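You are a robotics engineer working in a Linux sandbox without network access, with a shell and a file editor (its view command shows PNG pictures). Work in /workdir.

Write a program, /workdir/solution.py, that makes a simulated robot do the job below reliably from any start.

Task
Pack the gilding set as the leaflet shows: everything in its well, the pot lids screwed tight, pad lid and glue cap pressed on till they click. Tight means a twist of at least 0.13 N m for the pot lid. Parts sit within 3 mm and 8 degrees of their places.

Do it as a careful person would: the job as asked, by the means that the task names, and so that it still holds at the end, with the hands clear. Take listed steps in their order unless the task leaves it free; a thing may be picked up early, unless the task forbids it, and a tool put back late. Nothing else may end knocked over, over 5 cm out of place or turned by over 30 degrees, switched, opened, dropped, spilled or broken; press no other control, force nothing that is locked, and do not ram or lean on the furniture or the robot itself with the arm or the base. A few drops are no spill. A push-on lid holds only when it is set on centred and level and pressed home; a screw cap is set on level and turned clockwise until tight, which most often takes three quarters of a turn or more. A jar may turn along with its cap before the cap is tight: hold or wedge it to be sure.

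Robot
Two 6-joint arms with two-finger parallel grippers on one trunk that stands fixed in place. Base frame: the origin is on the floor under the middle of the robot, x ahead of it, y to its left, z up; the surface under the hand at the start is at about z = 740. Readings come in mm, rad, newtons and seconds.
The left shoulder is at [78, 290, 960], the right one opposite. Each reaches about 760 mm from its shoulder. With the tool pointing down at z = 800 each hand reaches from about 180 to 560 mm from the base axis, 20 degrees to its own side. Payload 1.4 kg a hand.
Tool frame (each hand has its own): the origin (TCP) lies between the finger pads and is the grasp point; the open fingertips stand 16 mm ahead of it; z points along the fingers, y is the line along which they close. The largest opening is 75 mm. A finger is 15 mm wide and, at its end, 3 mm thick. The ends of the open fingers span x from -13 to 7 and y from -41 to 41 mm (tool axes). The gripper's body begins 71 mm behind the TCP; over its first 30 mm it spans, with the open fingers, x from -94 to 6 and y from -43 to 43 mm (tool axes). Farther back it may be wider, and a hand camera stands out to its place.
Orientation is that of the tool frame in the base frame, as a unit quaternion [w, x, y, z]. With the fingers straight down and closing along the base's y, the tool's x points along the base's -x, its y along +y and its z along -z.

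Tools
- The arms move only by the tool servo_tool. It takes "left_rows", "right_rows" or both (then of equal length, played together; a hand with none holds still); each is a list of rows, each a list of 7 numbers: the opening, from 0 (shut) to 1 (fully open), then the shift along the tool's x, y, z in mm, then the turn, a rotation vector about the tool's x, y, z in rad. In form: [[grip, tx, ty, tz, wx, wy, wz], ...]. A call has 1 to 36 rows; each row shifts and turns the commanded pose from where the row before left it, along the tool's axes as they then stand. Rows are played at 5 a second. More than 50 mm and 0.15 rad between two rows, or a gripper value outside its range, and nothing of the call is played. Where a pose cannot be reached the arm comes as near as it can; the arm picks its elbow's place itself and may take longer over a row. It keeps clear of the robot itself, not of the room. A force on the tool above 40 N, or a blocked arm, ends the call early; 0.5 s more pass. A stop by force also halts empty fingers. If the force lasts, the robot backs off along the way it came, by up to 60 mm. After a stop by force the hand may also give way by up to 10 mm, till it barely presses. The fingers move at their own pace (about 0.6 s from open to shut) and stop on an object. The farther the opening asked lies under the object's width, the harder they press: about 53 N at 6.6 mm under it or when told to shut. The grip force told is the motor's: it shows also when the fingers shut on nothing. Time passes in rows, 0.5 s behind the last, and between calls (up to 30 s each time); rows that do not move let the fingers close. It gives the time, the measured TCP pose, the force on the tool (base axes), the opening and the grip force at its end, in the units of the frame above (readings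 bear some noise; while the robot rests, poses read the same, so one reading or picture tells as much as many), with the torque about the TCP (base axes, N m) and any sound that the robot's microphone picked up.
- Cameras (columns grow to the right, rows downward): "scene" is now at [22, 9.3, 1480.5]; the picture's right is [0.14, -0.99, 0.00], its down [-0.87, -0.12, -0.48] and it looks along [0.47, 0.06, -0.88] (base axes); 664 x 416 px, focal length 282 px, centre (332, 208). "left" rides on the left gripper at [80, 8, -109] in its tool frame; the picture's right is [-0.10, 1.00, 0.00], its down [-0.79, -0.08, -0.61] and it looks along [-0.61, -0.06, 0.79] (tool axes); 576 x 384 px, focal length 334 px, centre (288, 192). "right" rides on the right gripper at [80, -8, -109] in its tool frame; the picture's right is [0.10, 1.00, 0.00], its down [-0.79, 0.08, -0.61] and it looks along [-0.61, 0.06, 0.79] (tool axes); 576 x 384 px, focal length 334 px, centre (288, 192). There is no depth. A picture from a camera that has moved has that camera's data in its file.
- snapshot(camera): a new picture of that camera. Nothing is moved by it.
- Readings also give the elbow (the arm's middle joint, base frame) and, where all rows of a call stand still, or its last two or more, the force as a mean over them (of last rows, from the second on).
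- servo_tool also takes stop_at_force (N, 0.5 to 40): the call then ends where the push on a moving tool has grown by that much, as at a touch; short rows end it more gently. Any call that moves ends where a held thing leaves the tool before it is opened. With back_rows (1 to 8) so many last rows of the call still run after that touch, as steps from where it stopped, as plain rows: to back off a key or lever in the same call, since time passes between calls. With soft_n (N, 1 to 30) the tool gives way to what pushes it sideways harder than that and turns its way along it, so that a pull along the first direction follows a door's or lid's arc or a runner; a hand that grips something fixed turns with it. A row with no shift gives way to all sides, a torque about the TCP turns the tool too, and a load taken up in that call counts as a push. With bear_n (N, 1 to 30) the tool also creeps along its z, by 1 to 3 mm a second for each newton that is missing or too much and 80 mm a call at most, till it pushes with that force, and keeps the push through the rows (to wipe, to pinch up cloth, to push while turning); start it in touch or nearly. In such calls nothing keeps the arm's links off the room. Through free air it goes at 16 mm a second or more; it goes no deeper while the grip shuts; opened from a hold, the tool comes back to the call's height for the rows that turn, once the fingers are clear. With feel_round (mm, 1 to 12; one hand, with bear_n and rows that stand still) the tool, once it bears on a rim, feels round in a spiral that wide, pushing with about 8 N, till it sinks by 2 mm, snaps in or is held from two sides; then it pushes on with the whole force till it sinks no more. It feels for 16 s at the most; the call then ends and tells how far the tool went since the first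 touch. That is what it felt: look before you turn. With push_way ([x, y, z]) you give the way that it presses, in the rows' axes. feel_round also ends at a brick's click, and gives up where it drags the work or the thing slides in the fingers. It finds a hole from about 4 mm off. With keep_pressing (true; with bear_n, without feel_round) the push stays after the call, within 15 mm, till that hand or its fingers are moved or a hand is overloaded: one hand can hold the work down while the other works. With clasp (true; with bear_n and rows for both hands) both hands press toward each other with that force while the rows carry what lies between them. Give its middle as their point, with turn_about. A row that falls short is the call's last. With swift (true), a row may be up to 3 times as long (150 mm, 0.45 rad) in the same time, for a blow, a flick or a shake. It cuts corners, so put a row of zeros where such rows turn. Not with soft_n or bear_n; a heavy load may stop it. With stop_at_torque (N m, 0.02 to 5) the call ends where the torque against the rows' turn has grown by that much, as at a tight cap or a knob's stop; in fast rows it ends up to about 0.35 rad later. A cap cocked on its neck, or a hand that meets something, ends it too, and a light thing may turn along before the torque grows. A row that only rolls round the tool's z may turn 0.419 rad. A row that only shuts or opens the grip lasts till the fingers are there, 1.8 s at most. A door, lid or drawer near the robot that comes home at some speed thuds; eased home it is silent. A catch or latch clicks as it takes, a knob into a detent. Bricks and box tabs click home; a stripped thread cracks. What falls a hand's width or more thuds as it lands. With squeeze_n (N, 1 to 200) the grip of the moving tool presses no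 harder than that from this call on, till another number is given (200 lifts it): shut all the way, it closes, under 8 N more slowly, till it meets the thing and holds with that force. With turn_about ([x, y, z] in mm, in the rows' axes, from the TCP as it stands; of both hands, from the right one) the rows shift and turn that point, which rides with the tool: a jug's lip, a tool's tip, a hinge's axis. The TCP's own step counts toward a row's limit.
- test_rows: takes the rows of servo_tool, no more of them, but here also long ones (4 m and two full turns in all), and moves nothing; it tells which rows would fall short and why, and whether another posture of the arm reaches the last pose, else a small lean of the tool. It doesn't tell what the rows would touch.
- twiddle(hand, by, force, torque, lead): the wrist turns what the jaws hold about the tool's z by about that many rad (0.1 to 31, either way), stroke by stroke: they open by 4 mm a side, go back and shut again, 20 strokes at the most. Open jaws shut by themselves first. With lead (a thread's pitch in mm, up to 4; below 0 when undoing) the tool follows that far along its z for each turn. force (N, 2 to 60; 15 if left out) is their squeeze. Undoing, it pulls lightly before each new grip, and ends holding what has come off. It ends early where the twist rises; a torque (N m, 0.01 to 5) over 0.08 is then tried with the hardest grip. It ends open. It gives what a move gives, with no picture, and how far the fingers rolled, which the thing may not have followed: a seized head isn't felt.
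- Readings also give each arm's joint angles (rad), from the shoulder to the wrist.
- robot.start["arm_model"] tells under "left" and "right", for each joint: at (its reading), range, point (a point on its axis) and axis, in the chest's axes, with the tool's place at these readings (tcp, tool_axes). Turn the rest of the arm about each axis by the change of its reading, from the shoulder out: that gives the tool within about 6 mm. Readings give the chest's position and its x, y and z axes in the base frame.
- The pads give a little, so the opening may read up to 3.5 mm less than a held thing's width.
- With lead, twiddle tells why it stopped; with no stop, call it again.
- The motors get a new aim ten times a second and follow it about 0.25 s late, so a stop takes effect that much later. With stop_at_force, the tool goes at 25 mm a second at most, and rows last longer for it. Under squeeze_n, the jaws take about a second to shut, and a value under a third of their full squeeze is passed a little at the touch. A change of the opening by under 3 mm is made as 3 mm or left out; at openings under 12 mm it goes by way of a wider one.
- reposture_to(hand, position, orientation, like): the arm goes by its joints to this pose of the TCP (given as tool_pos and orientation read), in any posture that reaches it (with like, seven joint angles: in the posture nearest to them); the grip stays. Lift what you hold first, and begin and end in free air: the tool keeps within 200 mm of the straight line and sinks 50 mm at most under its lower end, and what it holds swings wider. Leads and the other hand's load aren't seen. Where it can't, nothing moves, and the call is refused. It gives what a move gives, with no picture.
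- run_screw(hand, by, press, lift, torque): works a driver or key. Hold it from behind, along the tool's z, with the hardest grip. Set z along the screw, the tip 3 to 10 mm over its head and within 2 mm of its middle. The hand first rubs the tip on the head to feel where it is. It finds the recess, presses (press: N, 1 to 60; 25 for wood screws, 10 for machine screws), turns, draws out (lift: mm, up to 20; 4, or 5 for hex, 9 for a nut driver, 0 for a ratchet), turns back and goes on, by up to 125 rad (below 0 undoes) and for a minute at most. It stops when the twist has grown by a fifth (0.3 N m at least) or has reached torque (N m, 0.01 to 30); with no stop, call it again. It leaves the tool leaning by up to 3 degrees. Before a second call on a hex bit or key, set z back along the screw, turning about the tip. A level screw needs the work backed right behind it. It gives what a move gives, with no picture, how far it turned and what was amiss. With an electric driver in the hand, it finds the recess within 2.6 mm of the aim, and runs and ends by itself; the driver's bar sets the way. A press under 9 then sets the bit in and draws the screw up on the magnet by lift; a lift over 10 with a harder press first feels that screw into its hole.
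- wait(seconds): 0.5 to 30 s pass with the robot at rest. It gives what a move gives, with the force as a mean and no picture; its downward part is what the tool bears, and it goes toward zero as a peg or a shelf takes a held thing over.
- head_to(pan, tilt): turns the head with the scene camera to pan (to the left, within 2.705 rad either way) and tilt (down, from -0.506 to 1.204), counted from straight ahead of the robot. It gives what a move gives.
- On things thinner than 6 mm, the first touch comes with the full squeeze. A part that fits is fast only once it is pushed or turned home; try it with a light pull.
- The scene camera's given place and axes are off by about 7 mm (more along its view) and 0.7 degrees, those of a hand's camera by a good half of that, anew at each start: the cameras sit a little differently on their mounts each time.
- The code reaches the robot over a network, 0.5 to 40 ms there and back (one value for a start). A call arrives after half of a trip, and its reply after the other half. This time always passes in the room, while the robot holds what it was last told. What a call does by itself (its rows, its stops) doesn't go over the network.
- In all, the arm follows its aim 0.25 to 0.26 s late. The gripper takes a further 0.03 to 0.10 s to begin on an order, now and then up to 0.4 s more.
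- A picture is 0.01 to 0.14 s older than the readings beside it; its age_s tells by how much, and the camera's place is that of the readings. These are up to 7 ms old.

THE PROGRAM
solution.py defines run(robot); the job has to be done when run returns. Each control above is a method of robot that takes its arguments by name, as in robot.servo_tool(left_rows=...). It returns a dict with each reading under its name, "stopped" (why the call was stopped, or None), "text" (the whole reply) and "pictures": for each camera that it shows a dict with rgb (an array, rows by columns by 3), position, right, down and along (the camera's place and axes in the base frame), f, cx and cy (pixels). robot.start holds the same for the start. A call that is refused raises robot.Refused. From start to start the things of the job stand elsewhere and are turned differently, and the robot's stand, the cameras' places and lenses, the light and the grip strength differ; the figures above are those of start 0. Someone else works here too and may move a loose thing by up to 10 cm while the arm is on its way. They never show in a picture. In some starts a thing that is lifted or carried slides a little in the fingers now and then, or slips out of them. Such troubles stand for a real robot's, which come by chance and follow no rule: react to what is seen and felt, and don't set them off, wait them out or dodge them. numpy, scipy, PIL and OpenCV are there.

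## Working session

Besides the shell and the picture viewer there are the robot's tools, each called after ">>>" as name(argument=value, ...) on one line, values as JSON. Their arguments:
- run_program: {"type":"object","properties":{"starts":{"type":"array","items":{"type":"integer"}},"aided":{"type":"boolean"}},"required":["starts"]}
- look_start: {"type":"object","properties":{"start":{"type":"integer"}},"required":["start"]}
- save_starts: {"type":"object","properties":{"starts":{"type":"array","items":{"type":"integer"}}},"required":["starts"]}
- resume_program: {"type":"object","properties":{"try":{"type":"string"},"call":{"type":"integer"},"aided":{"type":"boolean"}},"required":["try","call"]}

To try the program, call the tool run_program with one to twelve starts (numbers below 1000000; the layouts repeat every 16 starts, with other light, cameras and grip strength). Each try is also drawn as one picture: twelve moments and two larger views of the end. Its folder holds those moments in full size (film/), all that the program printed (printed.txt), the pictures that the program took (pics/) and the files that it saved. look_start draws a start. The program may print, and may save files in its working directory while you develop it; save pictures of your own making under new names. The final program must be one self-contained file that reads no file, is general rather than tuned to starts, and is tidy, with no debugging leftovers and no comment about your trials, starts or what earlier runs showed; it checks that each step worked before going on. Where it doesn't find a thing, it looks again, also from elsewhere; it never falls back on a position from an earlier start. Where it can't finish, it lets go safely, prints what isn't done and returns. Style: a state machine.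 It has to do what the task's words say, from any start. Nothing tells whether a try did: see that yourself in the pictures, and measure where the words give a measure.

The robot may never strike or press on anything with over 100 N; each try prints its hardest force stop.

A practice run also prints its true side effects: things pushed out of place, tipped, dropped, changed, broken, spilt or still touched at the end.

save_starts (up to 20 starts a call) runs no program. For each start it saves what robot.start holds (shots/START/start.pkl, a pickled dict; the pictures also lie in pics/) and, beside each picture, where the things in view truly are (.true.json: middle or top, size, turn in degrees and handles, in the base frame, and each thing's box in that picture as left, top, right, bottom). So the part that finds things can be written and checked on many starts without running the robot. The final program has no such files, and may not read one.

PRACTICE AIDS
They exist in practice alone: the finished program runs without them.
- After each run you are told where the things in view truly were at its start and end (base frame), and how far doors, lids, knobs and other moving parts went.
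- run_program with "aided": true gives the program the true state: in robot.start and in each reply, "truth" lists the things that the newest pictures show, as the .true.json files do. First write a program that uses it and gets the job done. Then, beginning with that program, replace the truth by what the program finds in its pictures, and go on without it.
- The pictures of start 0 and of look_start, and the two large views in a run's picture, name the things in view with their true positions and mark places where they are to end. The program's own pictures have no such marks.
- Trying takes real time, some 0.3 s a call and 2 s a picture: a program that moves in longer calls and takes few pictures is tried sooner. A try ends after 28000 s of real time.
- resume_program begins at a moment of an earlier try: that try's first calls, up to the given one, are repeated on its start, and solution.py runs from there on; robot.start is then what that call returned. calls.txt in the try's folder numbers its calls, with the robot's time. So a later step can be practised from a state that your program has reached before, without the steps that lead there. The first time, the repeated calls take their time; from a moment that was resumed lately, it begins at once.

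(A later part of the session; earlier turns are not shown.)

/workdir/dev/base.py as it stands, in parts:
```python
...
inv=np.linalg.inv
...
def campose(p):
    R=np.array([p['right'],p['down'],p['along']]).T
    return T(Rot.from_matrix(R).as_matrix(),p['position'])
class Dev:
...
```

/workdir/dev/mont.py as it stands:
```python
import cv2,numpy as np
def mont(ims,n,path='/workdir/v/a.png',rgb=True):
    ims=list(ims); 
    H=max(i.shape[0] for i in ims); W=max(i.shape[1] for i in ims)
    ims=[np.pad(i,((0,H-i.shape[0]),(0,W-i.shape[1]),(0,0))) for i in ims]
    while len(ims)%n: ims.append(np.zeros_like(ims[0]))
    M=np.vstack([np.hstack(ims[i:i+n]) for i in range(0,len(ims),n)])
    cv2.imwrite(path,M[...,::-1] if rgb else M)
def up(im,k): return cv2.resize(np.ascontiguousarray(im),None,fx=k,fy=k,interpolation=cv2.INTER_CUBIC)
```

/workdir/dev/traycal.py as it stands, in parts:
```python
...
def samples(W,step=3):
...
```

```bash
mkdir -p /workdir/src; cd /workdir/src; cat > p1_geometry.py <<'EOF'
"""Packs the gilding set as its leaflet shows.

Lengths are in mm, angles in rad.  Poses are 4x4 matrices in a world frame that is tied to the tray and lies
close to the robot's base frame.  A part's own frame has its origin in the middle of its underside, z up.
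"""
import itertools
from dataclasses import dataclass, field

import cv2
import numpy as np
from numpy.linalg import inv, norm
from scipy.ndimage import gaussian_filter1d
from scipy.optimize import least_squares
from scipy.spatial.transform import Rotation

# ---------------------------------------------------------------------------------------------- geometry

UP = np.array([0.0, 0.0, 1.0])
FINGERS_DOWN = np.diag([-1.0, 1.0, -1.0, 1.0])


def frame(rotation=np.eye(3), origin=(0, 0, 0)):
    pose = np.eye(4)
    pose[:3, :3] = rotation
    pose[:3, 3] = origin
    return pose


def shift(x=0.0, y=0.0, z=0.0):
    return frame(origin=(x, y, z))


def spin(axis, angle):
    """Turn about x, y or z (axis 0, 1, 2); an array of angles gives a stack of poses."""
    angle = np.asarray(angle, float)
    pose = np.zeros(angle.shape + (4, 4))
    i, j = (axis + 1) % 3, (axis + 2) % 3
    pose[..., axis, axis] = pose[..., 3, 3] = 1
    pose[..., i, i] = pose[..., j, j] = np.cos(angle)
    pose[..., j, i] = np.sin(angle)
    pose[..., i, j] = -np.sin(angle)
    return pose


def from_vector(vector):
    """Pose from a shift (first three numbers) and a rotation vector (last three)."""
    return frame(cv2.Rodrigues(np.array(vector[3:], float))[0], vector[:3])


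def rotation_vector(pose):
    return Rotation.from_matrix(pose[..., :3, :3]).as_rotvec()


def gap(a, b):
    """Shift and turn, in world axes, that take pose a to pose b."""
    turn = rotation_vector(b[..., :3, :3] @ np.swapaxes(a[..., :3, :3], -1, -2))
    return np.concatenate([b[..., :3, 3] - a[..., :3, 3], turn], -1)


def nudged(pose, vector):
    """The pose shifted, and turned about its own origin, in world axes."""
    return frame(from_vector(vector)[:3, :3] @ pose[:3, :3], pose[:3, 3] + vector[:3])


def raised(pose, height):
    return shift(z=height) @ pose


def apply(pose, points):
    return np.asarray(points, float) @ np.swapaxes(pose[..., :3, :3], -1, -2) + pose[..., None, :3, 3]


def place_of(pose, point):
    return pose[..., :3, :3] @ np.asarray(point, float) + pose[..., :3, 3]


def unit(vectors):
    return vectors / (norm(vectors, axis=-1, keepdims=True) + 1e-12)


def wrap(angle, period=2 * np.pi):
    return (angle + period / 2) % period - period / 2


def heading(pose):
    return np.arctan2(pose[1, 0], pose[0, 0])


def lean(pose):
    return np.arccos(np.clip(pose[2, 2], -1, 1))


def upright(x, y, z, yaw=0.0):
    return shift(x, y, z) @ spin(2, yaw)


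# -------------------------------------------------------------------------------------------- kinematics

SIDES = {"left": 1, "right": -1}
SHOULDER = np.array([60.0, 300.0, 960.0])
SHOULDER_OUT, UPPER_ARM, FOREARM, WRIST, ELBOW_BEND = 20.0, 264.0, 252.2, 73.9, 0.2402
TOOL_OFFSET = np.array([44.0, 0.0, 166.4])
JOINT_RANGE = np.array([[-2.58, 3.01], [-1.53, 2.05], [0.04, 3.05], [-1.535, 1.535], [0.04, 3.10], [-2.059, 2.059]])


def link_frames(side, joints):
    """Frames of the six links and of the tool."""
    q = np.moveaxis(np.asarray(joints), -1, 0)
    steps = (shift(*SHOULDER * [1, side, 1]) @ spin(2, -side * q[0]),
             shift(x=SHOULDER_OUT) @ spin(1, q[1]),
             shift(z=UPPER_ARM) @ spin(1, q[2] - ELBOW_BEND),
             shift(z=FOREARM) @ spin(1, q[3] + ELBOW_BEND),
             shift(z=WRIST) @ spin(0, -side * (q[4] - np.pi / 2)),
             spin(2, -side * q[5]),
             shift(*TOOL_OFFSET))
    return list(itertools.accumulate(steps, np.matmul))


def solve_joints(side, tool):
    """Joint angles for tool poses, and the reach that is left over."""
    wrist = place_of(tool, -TOOL_OFFSET) - SHOULDER * [1, side, 1]
    azimuth = np.arctan2(wrist[..., 1], wrist[..., 0])
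    local = spin(2, -azimuth) @ tool
    yaw = np.arcsin(np.clip(local[..., 1, 2], -1, 1))
    pitch = np.arctan2(local[..., 0, 2], local[..., 2, 2]) % (2 * np.pi)
    out = np.hypot(wrist[..., 0], wrist[..., 1]) - SHOULDER_OUT - WRIST * np.sin(pitch)
    rise = wrist[..., 2] - WRIST * np.cos(pitch)
    span = np.hypot(out, rise)
    elbow = np.arccos(np.clip((span ** 2 - UPPER_ARM ** 2 - FOREARM ** 2) / (2 * UPPER_ARM * FOREARM), -1, 1))
    shoulder = np.arctan2(out, rise) - np.arctan2(FOREARM * np.sin(elbow), UPPER_ARM + FOREARM * np.cos(elbow))
    rest = spin(0, yaw) @ spin(1, -pitch) @ local
    roll = np.arctan2(rest[..., 1, 0], rest[..., 0, 0])
    joints = np.stack([-side * azimuth, shoulder, elbow + ELBOW_BEND, pitch - shoulder - elbow - ELBOW_BEND,
                       np.pi / 2 + side * yaw, -side * roll], -1)
    return joints, UPPER_ARM + FOREARM - span


def gravity_torques(side, joints):
    """Rough weight on the shoulder, the elbow and the two wrist joints (N m)."""
    links = link_frames(side, joints)
    loads = [(mass, place_of(link, centre)) for link, mass, centre in
             zip(links[1:6], (1.4, 1.0, 0.45, 0.4, 0.75), ((0, 0, 130), (0, 0, 125), (0, 0, 55), (0, 0, 10), (5, 0, 75)))]
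    axes = (links[1][..., :3, 1], links[2][..., :3, 1], links[3][..., :3, 1], -side * links[4][..., :3, 0])
    return np.stack([sum((np.cross(centre - links[i + 1][..., :3, 3], -UP) * axis).sum(-1) * mass * 9.81e-3
                         for mass, centre in loads[i:]) for i, axis in enumerate(axes)], -1)


class ArmErrors:
    """Learns how the true tool pose differs from the one that the motors report."""

    SPREAD = np.concatenate([np.radians([2.0, 1.0, 1.5, 2.5, 2.5, 2.5]),  # joint offsets
                             np.radians([0.08, 0.15, 0.5, 0.5]),           # sag under weight
                             np.radians([0.2, 0.2]),                       # play taken up by weight
                             np.radians([0.12, 0.08, 0.08, 0.12]),         # play taken up by motion
                             [12, 12, 6], np.radians([0.4, 0.6, 0.5]),     # the arm's foot
                             [0.8, 0.8, 0.8], np.radians([0.15, 0.15, 0.15])])  # the tool
    SCATTER = np.array([0.6, 0.6, 0.4, 0.002, 0.002, 0.002])

    def __init__(self, side):
        self.side = side
        self.weights = np.zeros(len(self.SPREAD))
        self.samples = []

    def _model(self, weights, joints, torques, play):
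        p = weights * self.SPREAD
        q = joints + p[:6]
        q[..., 1:5] += p[6:10] * (torques - [10, 5.3, 0, 0])
        q[..., 3:5] += p[10:12] * np.tanh(torques[..., 2:] / 0.06)
        q[..., [0, 3, 4, 5]] += p[12:16] * play[..., [0, 3, 4, 5]]
        foot = shift(*SHOULDER * [1, self.side, 1])
        return foot @ from_vector(p[16:22]) @ inv(foot) @ link_frames(self.side, q)[-1] @ from_vector(p[22:28])

    def true_pose(self, reported, play=np.zeros(6)):
        joints = solve_joints(self.side, reported)[0]
        nominal = link_frames(self.side, joints)[-1]
        return self._model(self.weights, joints, gravity_torques(self.side, joints), play) @ inv(nominal) @ reported

    def reported_pose(self, true, play=np.zeros(6)):
        reported = true
        for _ in range(4):
            reported = reported @ inv(self.true_pose(reported, play)) @ true
        return reported

    def learn(self, reported, play, true):
        joints = solve_joints(self.side, reported)[0]
        self.samples.append((joints, gravity_torques(self.side, joints), play.copy(), true))
        joints, torques, plays, poses = (np.array(column) for column in zip(*self.samples))

        def misfit(weights):
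            return np.append(gap(self._model(weights, joints, torques, plays), poses) / self.SCATTER, weights)

        self.weights = least_squares(misfit, self.weights, loss="soft_l1", f_scale=3, max_nfev=6).x
EOF
cat > p2_vision.py <<'EOF'


# ------------------------------------------------------------------------------------------------ pictures

def colour_maps(rgb):
    """For each colour of the set, how well each pixel of a white-balanced picture matches it (0 to 1)."""
    def step(value, low, high):
        return np.clip((value - low) / (high - low), 0, 1)

    smooth = cv2.GaussianBlur(rgb, (0, 0), 0.7) + 6
    red, green, blue = np.log(smooth).transpose(2, 0, 1)
    light = smooth.mean(2)
    return {
        "purple": step(blue - green, 0.25, 0.4) * step(red - green, 0.1, 0.2) * step(blue - red, -0.05, 0.05),
        "dark": step(smooth.max(2), 105, 75),
        "light": light,
    }


class View:
    """A picture with its camera's pose; `covered` marks the pixels that the gripper hides."""

    def __init__(self, picture, pose, balance=np.ones(3), covered=None):
        self.rgb = picture["rgb"].astype(np.float32) * balance.astype(np.float32)
        self.pose = pose
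        self.focal = picture["f"]
        self.centre = np.array([picture["cx"], picture["cy"]]) - 0.5
        self.maps = colour_maps(self.rgb)
        self.open = np.ones(self.rgb.shape[:2], np.float32) if covered is None else (~covered).astype(np.float32)

    def project(self, points, pose=None):
        pose = self.pose if pose is None else pose
        local = (points - pose[:3, 3]) @ pose[:3, :3]
        return local[..., :2] / np.maximum(local[..., 2:], 5) * self.focal + self.centre

    def rays(self, pixels):
        flat = (np.asarray(pixels, float) - self.centre) / self.focal
        return np.concatenate([flat, np.ones_like(flat[..., :1])], -1) @ self.pose[:3, :3].T

    def on_level(self, pixels, height):
        """Where the pixels' rays meet a level plane."""
        rays = self.rays(pixels)
        return self.pose[:3, 3] + rays * (height - self.pose[2, 3]) / np.minimum(rays[..., 2:], -0.02)


def camera_pose(picture):
    axes = np.array([picture["right"], picture["down"], picture["along"]]).T
    return frame(Rotation.from_matrix(axes).as_matrix(), picture["position"])


def sample(image, pixels):
    """Image values at pixels (any array shape ending in 2); zero outside."""
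    flat = np.asarray(pixels, np.float32).reshape(-1, 2)
    padded = np.pad(flat, ((0, -len(flat) % 256 + 256), (0, 0))).reshape(-1, 256, 2)
    values = cv2.remap(image, padded, None, cv2.INTER_LINEAR).reshape((-1,) + image.shape[2:])
    return values[:len(flat)].reshape(np.shape(pixels)[:-1] + image.shape[2:])


@dataclass
class Outline:
    """Points on a model's edges, their directions, and the colour that lies to the edge's inner side."""
    points: np.ndarray
    tangents: np.ndarray
    outward: np.ndarray
    colours: np.ndarray

    @staticmethod
    def join(outlines):
        return Outline(*(np.concatenate([getattr(o, name) for o in outlines])
                         for name in ("points", "tangents", "outward", "colours")))

    def where(self, keep):
        return Outline(self.points[keep], self.tangents[keep], self.outward[keep], self.colours[keep])


def trace(corners, colour, spacing, outward, closed=True):
    """Outline along a polyline; `outward` gives the outer side for points and tangents."""
    corners = np.asarray(corners, float)
    if closed:
        corners = np.vstack([corners, corners[:1]])
    steps = np.diff(corners, axis=0)
    run = np.append(0, np.cumsum(norm(steps, axis=1)))
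    count = max(int(run[-1] / spacing), 3)
    at = (np.arange(count) + 0.5) * run[-1] / count
    leg = np.searchsorted(run, at) - 1
    tangents = unit(steps[leg])
    points = corners[leg] + tangents * (at - run[leg])[:, None]
    return Outline(points, tangents, outward(points, tangents), np.full(count, colour, dtype="U12"))


def flat_trace(corners, colour, spacing, sign=1):
    """Outline round a level, counter-clockwise polygon; the colour lies inside, or outside for sign -1."""
    return trace(corners, colour, spacing, lambda points, tangents: sign * np.cross(tangents, UP))


STEP = 0.5
SIDE_STEPS = 4


def edge_profiles(view, pose, outline, reach):
    """Edge strength across each outline point, `reach` pixels to both sides."""
    points = apply(pose, outline.points)
    pixels = view.project(points)
    along = unit(view.project(points + 0.2 * outline.tangents @ pose[:3, :3].T) - pixels)
    normals = along[:, ::-1] * [1, -1]
    outward = view.project(points + 0.2 * outline.outward @ pose[:3, :3].T) - pixels
    normals *= np.where((outward * normals).sum(1) < 0, -1, 1)[:, None]
    count = int(reach / STEP) + SIDE_STEPS + 1
    offsets = np.arange(-count, count + 1) * STEP
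    lines = pixels[:, None] + normals[:, None] * offsets[:, None]
    colour = sample(view.rgb, lines)
    slope = gaussian_filter1d(colour, 0.75 / STEP, axis=1, order=1) / STEP
    strength = np.sqrt((slope ** 2).mean(2))
    inner, outer = slice(None, -2 * SIDE_STEPS), slice(2 * SIDE_STEPS, None)
    middle = slice(SIDE_STEPS, -SIDE_STEPS)
    strength = strength[:, middle]
    for name in np.unique(outline.colours):
        rows = outline.colours == name
        strength[rows] = EDGE_RULES.get(name, colour_edge)(view, name, lines[rows], strength[rows], slope[rows][:, middle],
                                                           colour[rows])
    seen = sample(view.open, lines) > 0.99
    seen = seen[:, inner] & seen[:, middle] & seen[:, outer]
    return pixels, normals, offsets[middle], strength * seen, seen[:, count - SIDE_STEPS]


def sides_of(values):
    """Values a little inside and a little outside of each place on the search lines."""
    return values[:, :-2 * SIDE_STEPS], values[:, 2 * SIDE_STEPS:]


def colour_edge(view, name, lines, strength, slope, colour):
    inside, outside = sides_of(sample(view.maps[name], lines))
    return strength * np.clip(2 * (inside - outside), 0, 1)


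def tray_edge(view, name, lines, strength, slope, colour):
    inside = sides_of(sample(view.maps["purple"], lines))[0]
    return np.maximum(-slope.mean(2), 0) * (inside > 0.5)


def label_edge(view, name, lines, strength, slope, colour):
    return colour_edge(view, "purple", lines, strength, slope, colour)


def finger_edge(view, name, lines, strength, slope, colour):
    return np.maximum(slope.mean(2), 0) * (sides_of(colour.mean(2))[0] < 95)


EDGE_RULES = {"tray": tray_edge, "label": label_edge, "finger": finger_edge}
EDGE_FLOOR = 2.5


def match_edges(view, pose, outline, reach):
    """The image edge that belongs to each outline point: pixels, normals, weights, and which points are in sight."""
    pixels, normals, offsets, strength, seen = edge_profiles(view, pose, outline, reach)
    peaks = (strength[:, 1:-1] >= strength[:, :-2]) & (strength[:, 1:-1] > strength[:, 2:])
    rating = np.sqrt(strength[:, 1:-1]) * peaks * np.exp(-0.5 * (offsets[1:-1] / reach) ** 2)
    best = rating.argmax(1) + 1
    rows = np.arange(len(best))
    before, peak, after = (strength[rows, best + k] for k in (-1, 0, 1))
    fine = np.clip(0.5 * (before - after) / np.minimum(before - 2 * peak + after, -1e-6), -0.5, 0.5)
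    weights = np.clip(peak / EDGE_FLOOR - 1, 0, 1) * (rating.max(1) > 0)
    return pixels + normals * (offsets[best] + fine * STEP)[:, None], normals, weights, seen


@dataclass
class Fit:
    pose: np.ndarray
    share: float
    count: float
    spread: np.ndarray


def fit_pose(views, pose, outline_in, reaches, spread, prior=None, pivot=(0, 0, 0)):
    """Moves a model till its outline lies on the pictures' edges.

    `spread` is how far the pose may stray from `prior`, as a shift of the pivot and a turn about it in world axes.
    The result tells which share of the outline in sight found an edge, and how well the pose is pinned down.
    """
    to_pivot = shift(*pivot)
    prior = (pose if prior is None else prior) @ to_pivot
    spread = np.asarray(spread, float)
    stiffness = np.diag(spread ** -2 if spread.ndim == 1 else 0) if spread.ndim == 1 else inv(spread)
    for reach in reaches:
        found = []
        for view in views:
            outline = outline_in(view, pose)
            found.append((view, outline.points, *match_edges(view, pose, outline, reach)))
        for _ in range(3):
            centre = pose @ to_pivot
            normal, pull = stiffness.copy(), stiffness @ gap(centre, prior)
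            agreeing = in_sight = 0
            for view, points, targets, normals, weights, seen in found:
                world = apply(pose, points)
                local = (world - view.pose[:3, 3]) @ view.pose[:3, :3]
                depth = np.maximum(local[:, 2:], 5)
                misfit = ((targets - view.project(world)) * normals).sum(1)
                slope = np.hstack([normals, -(normals * local[:, :2]).sum(1, keepdims=True) / depth]) * view.focal / depth
                slope = slope @ view.pose[:3, :3].T
                jacobian = np.hstack([slope, np.cross(world - centre[:3, 3], slope)])
                scale = max(0.45, reach / 4)
                trust = weights / (1 + (misfit / scale) ** 2) / (1.6 * scale) ** 2
                normal += jacobian.T @ (jacobian * trust[:, None])
                pull += jacobian.T @ (misfit * trust)
                agreeing += (weights * (abs(misfit) < 1.0)).sum()
                in_sight += seen.sum()
            pose = nudged(centre, np.linalg.solve(normal, pull)) @ inv(to_pivot)
    return Fit(pose, agreeing / max(in_sight, 1), agreeing, np.sqrt(np.diag(inv(normal))))


# ----------------------------------------------------------------------------------- the gripper in its picture

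CAMERA_AXIS = np.array([-0.6093, -0.0598, 0.7907])
CAMERA_RIGHT = np.array([-0.0976, 0.9952, 0.0])
CAMERA_PLACE = np.array([80.0, 8.0, -109.5])
FINGER_EDGES = (  # of the left gripper when shut: which finger, which way its outer side faces along y, corners
    (1, 1, [(3.3, 24.96, -68.8), (4.25, 24.35, -52.4), (5.7, 22.37, -48.2), (5.5, 7.5, -12.4), (5.4, 2.68, 15.0)]),
    (1, -1, [(-46.9, 1.94, -31.3), (-34.7, 1.11, -18.0), (-18.1, 0.0, 0.6), (-5.4, 0.0, 14.8), (4.7, 0.09, 15.1)]),
    (-1, -1, [(5.75, -24.97, -61.9), (5.8, -24.9, -54.4), (5.8, -7.29, -12.5), (5.6, -2.64, 14.7)]),
    (-1, 1, [(-56.1, -2.65, -41.3), (-37.5, -1.34, -20.9), (-17.9, -0.05, 1.0), (-5.4, 0.0, 14.8), (4.8, -0.11, 15.0)]))


def nominal_mount(side):
    """The hand camera's pose in the tool frame, as built."""
    along, right = unit(CAMERA_AXIS * [1, side, 1]), CAMERA_RIGHT * [side, 1, 1]
    right = unit(right - along * (right @ along))
    return frame(np.array([right, np.cross(along, right), along]).T, CAMERA_PLACE * [1, side, 1])


def finger_corners(side, opening):
    return [(finger * side, facing * side, (np.array(corners) + [0, finger * opening / 2, 0]) * [1, side, 1])
            for finger, facing, corners in FINGER_EDGES]


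def finger_outline(side, opening):
    return Outline.join([trace(corners, "finger", 1.5, lambda points, _: np.tile([0.0, facing, 0.0], (len(points), 1)), False)
                         for _, facing, corners in finger_corners(side, opening)])


def measure_mount(side, shots):
    """Where the camera really sits, from the fingers' outline in (picture, opening) pairs."""
    mount = nominal_mount(side)
    views = {View(picture, mount): finger_outline(side, opening) for picture, opening in shots}
    fits = [fit_pose(views, shift(x, 0, z), lambda view, _: views[view], (24, 14, 8, 4, 2, 2), [4, 4, 4, 0.004, 0.004, 0.004],
                     np.eye(4), CAMERA_PLACE * [1, side, 1]) for x, z in ((0, 0), (4, -3), (-4, 3), (3, 4), (-3, -4))]
    best = max(fits, key=lambda fit: fit.count)
    return inv(best.pose) @ mount, best.share


def gripper_cover(picture, side, mount, opening):
    """The pixels that the gripper hides."""
    covered = np.zeros(picture["rgb"].shape[:2], np.uint8)

    def fill(points):
        local = apply(inv(mount), points)
        pixels = local[:, :2] / np.maximum(local[:, 2:], 5) * picture["f"] + [picture["cx"] - 0.5, picture["cy"] - 0.5]
        cv2.fillPoly(covered, [np.round(pixels).astype(np.int32)], 1)

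    edges = finger_corners(side, opening)
    for (finger, _, outer), (_, _, inner) in (edges[:2], edges[2:]):
        root = finger * (opening / 2 + np.array([3.0, 25.0]))
        fill(np.vstack([outer, inner[::-1], [(-75, root[0], -70), (-60, root[1], -75)]]))
    fill([(6, y, z) for y, z in ((-66, -61), (66, -61), (66, -100), (-66, -100))])
    return cv2.dilate(covered, np.ones((3, 3), np.uint8)) > 0


# ------------------------------------------------------------------------------------------------ the tray

TABLE_TOP, BOARD_TOP, TRAY_TOP = 740.0, 751.0, 768.0
TRAY_SIZE = (290.0, 150.0)
TRAY_FACE = (285.64, 144.93)
BOARD_SIZE, BOARD_CENTRE = (740.0, 310.0), (0.0, -35.0)
POT_WELLS = (-102.5, -34.17, 34.17, 102.5)
LABEL_ROW, LABEL_SIZE = 14.3, (24.0, 7.0)
WELLS = {  # middle (to the right, to the back) and size; one number is a diameter
    **{f"pot {i}": ((u, 40.15), (37.4, 37.4)) for i, u in enumerate(POT_WELLS)},
    "sponge 0": ((-122.57, -35.23), (18.3, 52.5)), "sponge 1": ((-88.41, -35.23), (18.3, 52.5)),
    "pad": ((-44.19, -35.23), (36.5, 36.5)), "star": ((2.01, -35.23), (25.33, 25.33)),
    "heart": ((42.19, -35.23), (25.33, 25.33)), "dropper": ((82.39, -35.23), (25.23,)), "brush": ((122.58, -35.23), (27.23,))}


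def rectangle(width, depth, z=0.0, rounding=0.0):
    corners = [(sx * (width / 2 - rounding) + rounding * np.cos(a), sy * (depth / 2 - rounding) + rounding * np.sin(a), z)
               for k, (sx, sy) in enumerate(((1, 1), (-1, 1), (-1, -1), (1, -1)))
               for a in (k + np.linspace(0, 1, 4 if rounding else 1)) * np.pi / 2]
    return np.array(corners)


def circle(radius, z=0.0, corners=40):
    angles = np.arange(corners) * 2 * np.pi / corners
    return np.column_stack([radius * np.cos(angles), radius * np.sin(angles), np.full(corners, z)])


def well_rim(name):
    centre, size = WELLS[name]
    return (rectangle(*size) if len(size) == 2 else circle(size[0] / 2)) + [*centre, 0]


TRAY_OUTLINE = Outline.join([flat_trace(rectangle(*TRAY_FACE, z=-0.2), "tray", 4)]
                            + [flat_trace(well_rim(name), "tray", 2.5, -1) for name in WELLS])


def tray_plan():
    """The tray's top at one pixel per mm, with 200 mm of margin: 1 on bright purple, else -1."""
    plan = np.full((550, 690), -1, np.float32)
    for corners, value in [(rectangle(*TRAY_FACE), 1)] + [(well_rim(name), -1) for name in WELLS if name != "pad"]:
        cv2.fillPoly(plan, [np.round(corners[:, :2] + [345, 275]).astype(np.int32)], value)
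    return cv2.GaussianBlur(plan, (0, 0), 2)


def bright_purple(view):
    vivid = (view.rgb[..., 2] - view.rgb[..., 1]) * (view.maps["purple"] > 0.5)
    return vivid > 0.6 * np.percentile(vivid[vivid > 0], 80) if (vivid > 0).sum() > 50 else np.zeros(vivid.shape, bool)


def aim_at_tray(view, tray):
    """The camera pose, turned by up to 9 degrees, under which the tray's plan best matches the picture."""
    rows, columns = np.mgrid[4:view.rgb.shape[0]:8, 4:view.rgb.shape[1]:8]
    votes = ((bright_purple(view) * 2.0 - 1) * view.open)[rows, columns].ravel()
    rays = view.rays(np.column_stack([columns.ravel(), rows.ravel()])) @ view.pose[:3, :3]
    plan = tray_plan()

    def rating(pose):
        local = inv(tray) @ pose
        directions = rays @ local[:3, :3].T
        hits = local[:2, 3] - directions[:, :2] * local[2, 3] / np.minimum(directions[:, 2:], -0.05)
        return votes @ plan[np.clip(hits[:, 1] + 275, 0, 549).astype(int), np.clip(hits[:, 0] + 345, 0, 689).astype(int)]

    angles = np.radians(np.arange(-9, 9.1, 1.0))
    return max((view.pose @ from_vector([0, 0, 0, a, b, c]) for a in angles for b in angles for c in np.radians([-4, 0, 4])),
               key=rating)


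def find_tray(view):
    """The tray's pose (x to the right, y to the back, origin on its top) from the scene camera, or None."""
    count, labels, stats, _ = cv2.connectedComponentsWithStats((view.maps["purple"] > 0.5).astype(np.uint8))
    for label in np.argsort(-stats[1:, cv2.CC_STAT_AREA])[:3] + 1:
        rows, columns = np.nonzero(labels == label)
        points = view.on_level(np.column_stack([columns, rows]), TRAY_TOP)[:, :2].astype(np.float32)
        centre, size, angle = cv2.minAreaRect(points)
        if abs(max(size) - TRAY_SIZE[0]) < 30 and abs(min(size) - TRAY_SIZE[1]) < 25:
            yaw = np.radians(angle) + (np.pi / 2 if size[0] < size[1] else 0)
            fits = [fit_pose([view], upright(*centre, TRAY_TOP, yaw + turn), lambda *_: TRAY_OUTLINE, (3, 2, 1.5, 1.5),
                             [10, 10, 10, 0.012, 0.012, 0.05]) for turn in (0, np.pi)]
            best = max(fits, key=lambda fit: fit.share)
            if best.share > 0.5:
                return best.pose
    return None
EOF
cat > /workdir/dev/build.py <<'EOF'
import glob,sys
src=''.join(open(f).read() for f in sorted(glob.glob('/workdir/src/p*.py')))
open('/workdir/dev/prog.py','w').write(src)
if len(sys.argv)>1:
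    extra='' if sys.argv[1]=='final' else open('/workdir/dev/rec.py').read()+(open(sys.argv[1]).read() if sys.argv[1]!='dev' else '')
    open('/workdir/solution.py','w').write(src+extra)
EOF
cd /workdir/dev; python3 build.py; cat > t1.py <<'EOF'
from prog import *
import pickle,time
from mont import *
np.set_printoptions(precision=2,suppress=True,linewidth=170)
V,side,E,X0=pickle.load(open('fm.pkl','rb'))
ims=[]
for s in range(16):
    d=pickle.load(open(f'/workdir/shots/{s}/start.pkl','rb'))
    for h in SIDES:
        t=time.time(); m,sh=measure_mount(SIDES[h],[(d['pictures'][h],d[h+'_grip_width'])]); t=time.time()-t
        e=E[str(s),h]; X=shift(3.2,.5*SIDES[h],1.5)@X0[h]@from_vector(np.r_[e[3:],e[:3]])
        if s<5: print(s,h,round(sh,2),gap(X,m)*[1,1,1,57,57,57],round(t,2))
        if s in(1,3):
            c=gripper_cover(d['pictures'][h],SIDES[h],m,75); im=d['pictures'][h]['rgb'].copy(); im[c,0]+=60; ims.append(im[::-1,::-1])
for run in ('005_start0','005_start14','006_start1','006_start4'):
    L=pickle.load(open(f'/workdir/runs/{run}/log.pkl','rb')); p=L[0]['pic']; tr=find_tray(View(p,camera_pose(p))); print(run,tr[:3,3],np.degrees(heading(tr)),np.degrees(lean(tr)))
for h in SIDES:
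    G=[e for e in L if e['tag']=='grip' and e['cam']==h]
    m,sh=measure_mount(SIDES[h],[(e['pic'],e['r'][h+'_grip_width']) for e in G[:4]]);print(sh,m[:3,3])
    e=G[3]; c=gripper_cover(e['pic'],SIDES[h],m,e['r'][h+'_grip_width']); im=e['pic']['rgb'].copy(); im[c,0]+=50; ims.append(im[::-1,::-1])
mont(ims,3)
EOF
python3 t1.py
```

```text
0 left 0.93 [-0.01 -0.41  0.   -0.06  0.01 -0.15] 0.1
0 right 0.92 [ 0.11  0.29  0.03  0.05 -0.05  0.1 ] 0.09
1 left 0.92 [ 0.01 -0.3  -0.08 -0.03 -0.01 -0.12] 0.09
1 right 0.98 [-0.16 -0.01 -0.05 -0.02  0.07  0.01] 0.09
2 left 0.95 [ 0.01  0.01 -0.01 -0.    0.    0.01] 0.09
2 right 0.99 [ 0.09  0.31  0.02  0.05 -0.02  0.11] 0.08
3 left 0.93 [ 0.04  0.11 -0.01  0.03 -0.01  0.03] 0.08
3 right 0.86 [-0.05 -0.16  0.01 -0.03  0.04 -0.06] 0.08
4 left 0.95 [ 0.01  0.07  0.07  0.01 -0.03  0.03] 0.09
4 right 0.99 [-0.23 -0.38 -0.06 -0.07  0.08 -0.11] 0.09
005_start0 [494.19  63.15 762.89] -89.9183588892594 0.5407462715225968
005_start14 [430.86  15.28 781.53] -89.73068450176221 0.47094484202627457
006_start1 [483.99   0.89 772.32] -89.57758011839334 0.5949088246358765
006_start4 [428.77 104.16 755.8 ] -89.35950625334169 0.741346916249818
0.9791666666666666 [  78.08    8.96 -110.02]
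0.9780092592592593 [  89.04   -8.57 -112.78]
```

View /workdir/v/a.png

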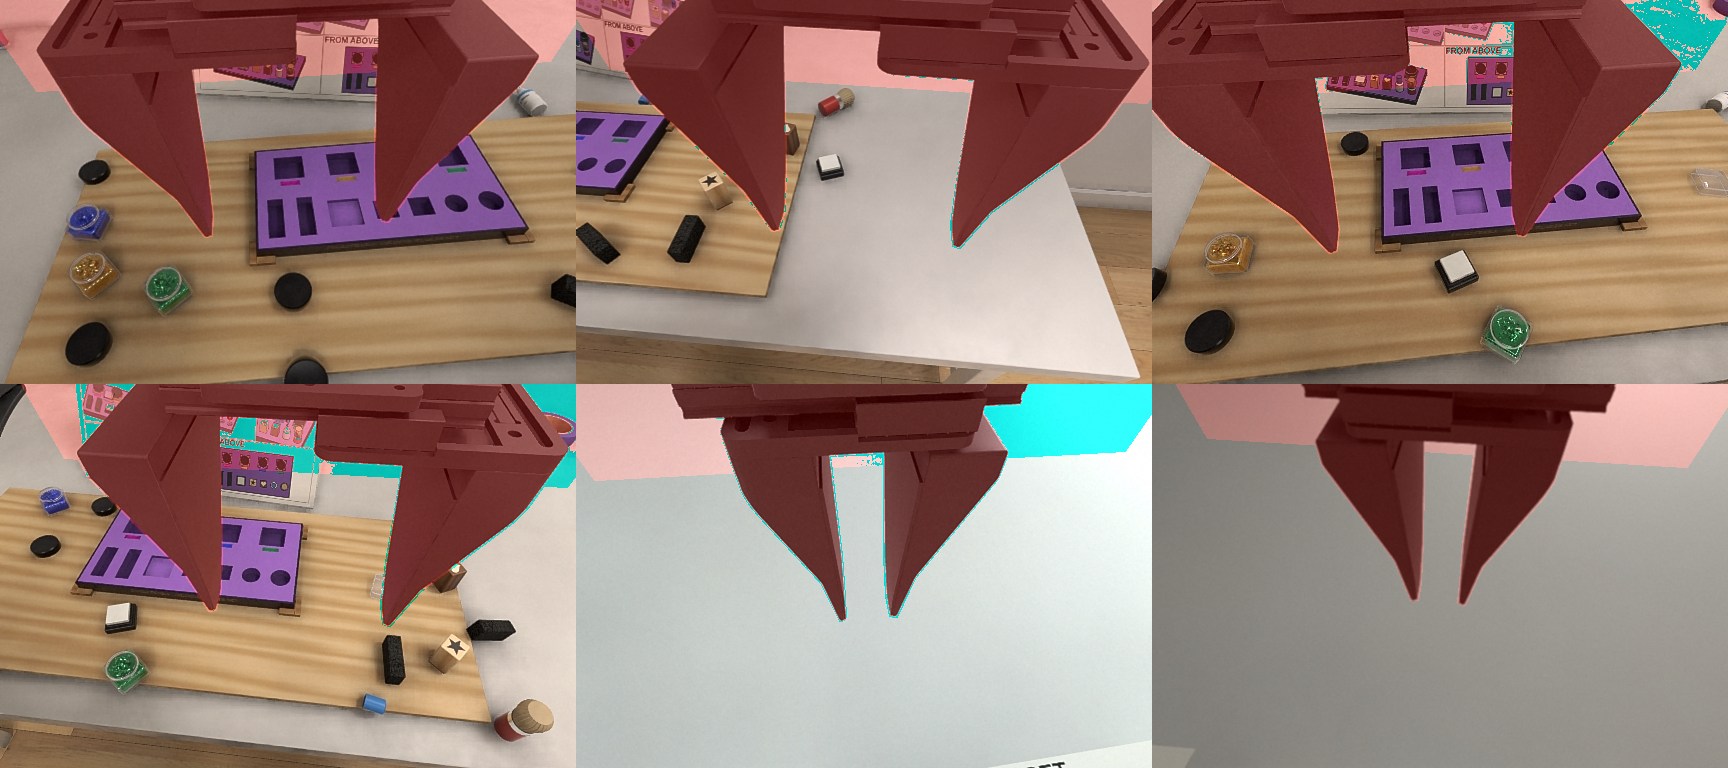

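```bash
cd /workdir; ls; ls dev src runs; cat src/p1_geometry.py
```

```text
dev
layouts.txt
pics
runs
shots
solution.py
src
start0
v
dev:
__pycache__
ba.py
ba2.py
base.py
build.py
em.py
em2.py
em3.py
em4.py
fing.py
fing2.py
fl.pkl
fm.pkl
fp.pkl
mont.py
prog.py
t1.py
tr.pkl
tr2.pkl
tr3.pkl
tr4.pkl
traycal.py

runs:
002_start1
003_start10
004_start0
004_start14
005_start0
005_start14
006_start1
006_start4

src:
p1_geometry.py
p2_vision.py
"""Packs the gilding set as its leaflet shows.

Lengths are in mm, angles in rad.  Poses are 4x4 matrices in a world frame that is tied to the tray and lies
close to the robot's base frame.  A part's own frame has its origin in the middle of its underside, z up.
"""
import itertools
from dataclasses import dataclass, field

import cv2
import numpy as np
from numpy.linalg import inv, norm
from scipy.ndimage import gaussian_filter1d
from scipy.optimize import least_squares
from scipy.spatial.transform import Rotation

# ---------------------------------------------------------------------------------------------- geometry

UP = np.array([0.0, 0.0, 1.0])
FINGERS_DOWN = np.diag([-1.0, 1.0, -1.0, 1.0])


def frame(rotation=np.eye(3), origin=(0, 0, 0)):
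    pose = np.eye(4)
    pose[:3, :3] = rotation
    pose[:3, 3] = origin
    return pose


def shift(x=0.0, y=0.0, z=0.0):
    return frame(origin=(x, y, z))


def spin(axis, angle):
    """Turn about x, y or z (axis 0, 1, 2); an array of angles gives a stack of poses."""
    angle = np.asarray(angle, float)
    pose = np.zeros(angle.shape + (4, 4))
    i, j = (axis + 1) % 3, (axis + 2) % 3
    pose[..., axis, axis] = pose[..., 3, 3] = 1
    pose[..., i, i] = pose[..., j, j] = np.cos(angle)
    pose[..., j, i] = np.sin(angle)
    pose[..., i, j] = -np.sin(angle)
    return pose


def from_vector(vector):
    """Pose from a shift (first three numbers) and a rotation vector (last three)."""
    return frame(cv2.Rodrigues(np.array(vector[3:], float))[0], vector[:3])


def rotation_vector(pose):
    return Rotation.from_matrix(pose[..., :3, :3]).as_rotvec()


def gap(a, b):
    """Shift and turn, in world axes, that take pose a to pose b."""
    turn = rotation_vector(b[..., :3, :3] @ np.swapaxes(a[..., :3, :3], -1, -2))
    return np.concatenate([b[..., :3, 3] - a[..., :3, 3], turn], -1)


def nudged(pose, vector):
    """The pose shifted, and turned about its own origin, in world axes."""
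    return frame(from_vector(vector)[:3, :3] @ pose[:3, :3], pose[:3, 3] + vector[:3])


def raised(pose, height):
    return shift(z=height) @ pose


def apply(pose, points):
    return np.asarray(points, float) @ np.swapaxes(pose[..., :3, :3], -1, -2) + pose[..., None, :3, 3]


def place_of(pose, point):
    return pose[..., :3, :3] @ np.asarray(point, float) + pose[..., :3, 3]


def unit(vectors):
    return vectors / (norm(vectors, axis=-1, keepdims=True) + 1e-12)


def wrap(angle, period=2 * np.pi):
    return (angle + period / 2) % period - period / 2


def heading(pose):
    return np.arctan2(pose[1, 0], pose[0, 0])


def lean(pose):
    return np.arccos(np.clip(pose[2, 2], -1, 1))


def upright(x, y, z, yaw=0.0):
    return shift(x, y, z) @ spin(2, yaw)


# -------------------------------------------------------------------------------------------- kinematics

SIDES = {"left": 1, "right": -1}
SHOULDER = np.array([60.0, 300.0, 960.0])
SHOULDER_OUT, UPPER_ARM, FOREARM, WRIST, ELBOW_BEND = 20.0, 264.0, 252.2, 73.9, 0.2402
TOOL_OFFSET = np.array([44.0, 0.0, 166.4])
JOINT_RANGE = np.array([[-2.58, 3.01], [-1.53, 2.05], [0.04, 3.05], [-1.535, 1.535], [0.04, 3.10], [-2.059, 2.059]])


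def link_frames(side, joints):
    """Frames of the six links and of the tool."""
    q = np.moveaxis(np.asarray(joints), -1, 0)
    steps = (shift(*SHOULDER * [1, side, 1]) @ spin(2, -side * q[0]),
             shift(x=SHOULDER_OUT) @ spin(1, q[1]),
             shift(z=UPPER_ARM) @ spin(1, q[2] - ELBOW_BEND),
             shift(z=FOREARM) @ spin(1, q[3] + ELBOW_BEND),
             shift(z=WRIST) @ spin(0, -side * (q[4] - np.pi / 2)),
             spin(2, -side * q[5]),
             shift(*TOOL_OFFSET))
    return list(itertools.accumulate(steps, np.matmul))


def solve_joints(side, tool):
    """Joint angles for tool poses, and the reach that is left over."""
    wrist = place_of(tool, -TOOL_OFFSET) - SHOULDER * [1, side, 1]
    azimuth = np.arctan2(wrist[..., 1], wrist[..., 0])
    local = spin(2, -azimuth) @ tool
    yaw = np.arcsin(np.clip(local[..., 1, 2], -1, 1))
    pitch = np.arctan2(local[..., 0, 2], local[..., 2, 2]) % (2 * np.pi)
    out = np.hypot(wrist[..., 0], wrist[..., 1]) - SHOULDER_OUT - WRIST * np.sin(pitch)
    rise = wrist[..., 2] - WRIST * np.cos(pitch)
    span = np.hypot(out, rise)
    elbow = np.arccos(np.clip((span ** 2 - UPPER_ARM ** 2 - FOREARM ** 2) / (2 * UPPER_ARM * FOREARM), -1, 1))
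    shoulder = np.arctan2(out, rise) - np.arctan2(FOREARM * np.sin(elbow), UPPER_ARM + FOREARM * np.cos(elbow))
    rest = spin(0, yaw) @ spin(1, -pitch) @ local
    roll = np.arctan2(rest[..., 1, 0], rest[..., 0, 0])
    joints = np.stack([-side * azimuth, shoulder, elbow + ELBOW_BEND, pitch - shoulder - elbow - ELBOW_BEND,
                       np.pi / 2 + side * yaw, -side * roll], -1)
    return joints, UPPER_ARM + FOREARM - span


def gravity_torques(side, joints):
    """Rough weight on the shoulder, the elbow and the two wrist joints (N m)."""
    links = link_frames(side, joints)
    loads = [(mass, place_of(link, centre)) for link, mass, centre in
             zip(links[1:6], (1.4, 1.0, 0.45, 0.4, 0.75), ((0, 0, 130), (0, 0, 125), (0, 0, 55), (0, 0, 10), (5, 0, 75)))]
    axes = (links[1][..., :3, 1], links[2][..., :3, 1], links[3][..., :3, 1], -side * links[4][..., :3, 0])
    return np.stack([sum((np.cross(centre - links[i + 1][..., :3, 3], -UP) * axis).sum(-1) * mass * 9.81e-3
                         for mass, centre in loads[i:]) for i, axis in enumerate(axes)], -1)


class ArmErrors:
    """Learns how the true tool pose differs from the one that the motors report."""

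    SPREAD = np.concatenate([np.radians([2.0, 1.0, 1.5, 2.5, 2.5, 2.5]),  # joint offsets
                             np.radians([0.08, 0.15, 0.5, 0.5]),           # sag under weight
                             np.radians([0.2, 0.2]),                       # play taken up by weight
                             np.radians([0.12, 0.08, 0.08, 0.12]),         # play taken up by motion
                             [12, 12, 6], np.radians([0.4, 0.6, 0.5]),     # the arm's foot
                             [0.8, 0.8, 0.8], np.radians([0.15, 0.15, 0.15])])  # the tool
    SCATTER = np.array([0.6, 0.6, 0.4, 0.002, 0.002, 0.002])

    def __init__(self, side):
        self.side = side
        self.weights = np.zeros(len(self.SPREAD))
        self.samples = []

    def _model(self, weights, joints, torques, play):
        p = weights * self.SPREAD
        q = joints + p[:6]
        q[..., 1:5] += p[6:10] * (torques - [10, 5.3, 0, 0])
        q[..., 3:5] += p[10:12] * np.tanh(torques[..., 2:] / 0.06)
        q[..., [0, 3, 4, 5]] += p[12:16] * play[..., [0, 3, 4, 5]]
        foot = shift(*SHOULDER * [1, self.side, 1])
        return foot @ from_vector(p[16:22]) @ inv(foot) @ link_frames(self.side, q)[-1] @ from_vector(p[22:28])

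    def true_pose(self, reported, play=np.zeros(6)):
        joints = solve_joints(self.side, reported)[0]
        nominal = link_frames(self.side, joints)[-1]
        return self._model(self.weights, joints, gravity_torques(self.side, joints), play) @ inv(nominal) @ reported

    def reported_pose(self, true, play=np.zeros(6)):
        reported = true
        for _ in range(4):
            reported = reported @ inv(self.true_pose(reported, play)) @ true
        return reported

    def learn(self, reported, play, true):
        joints = solve_joints(self.side, reported)[0]
        self.samples.append((joints, gravity_torques(self.side, joints), play.copy(), true))
        joints, torques, plays, poses = (np.array(column) for column in zip(*self.samples))

        def misfit(weights):
            return np.append(gap(self._model(weights, joints, torques, plays), poses) / self.SCATTER, weights)

        self.weights = least_squares(misfit, self.weights, loss="soft_l1", f_scale=3, max_nfev=6).x
```

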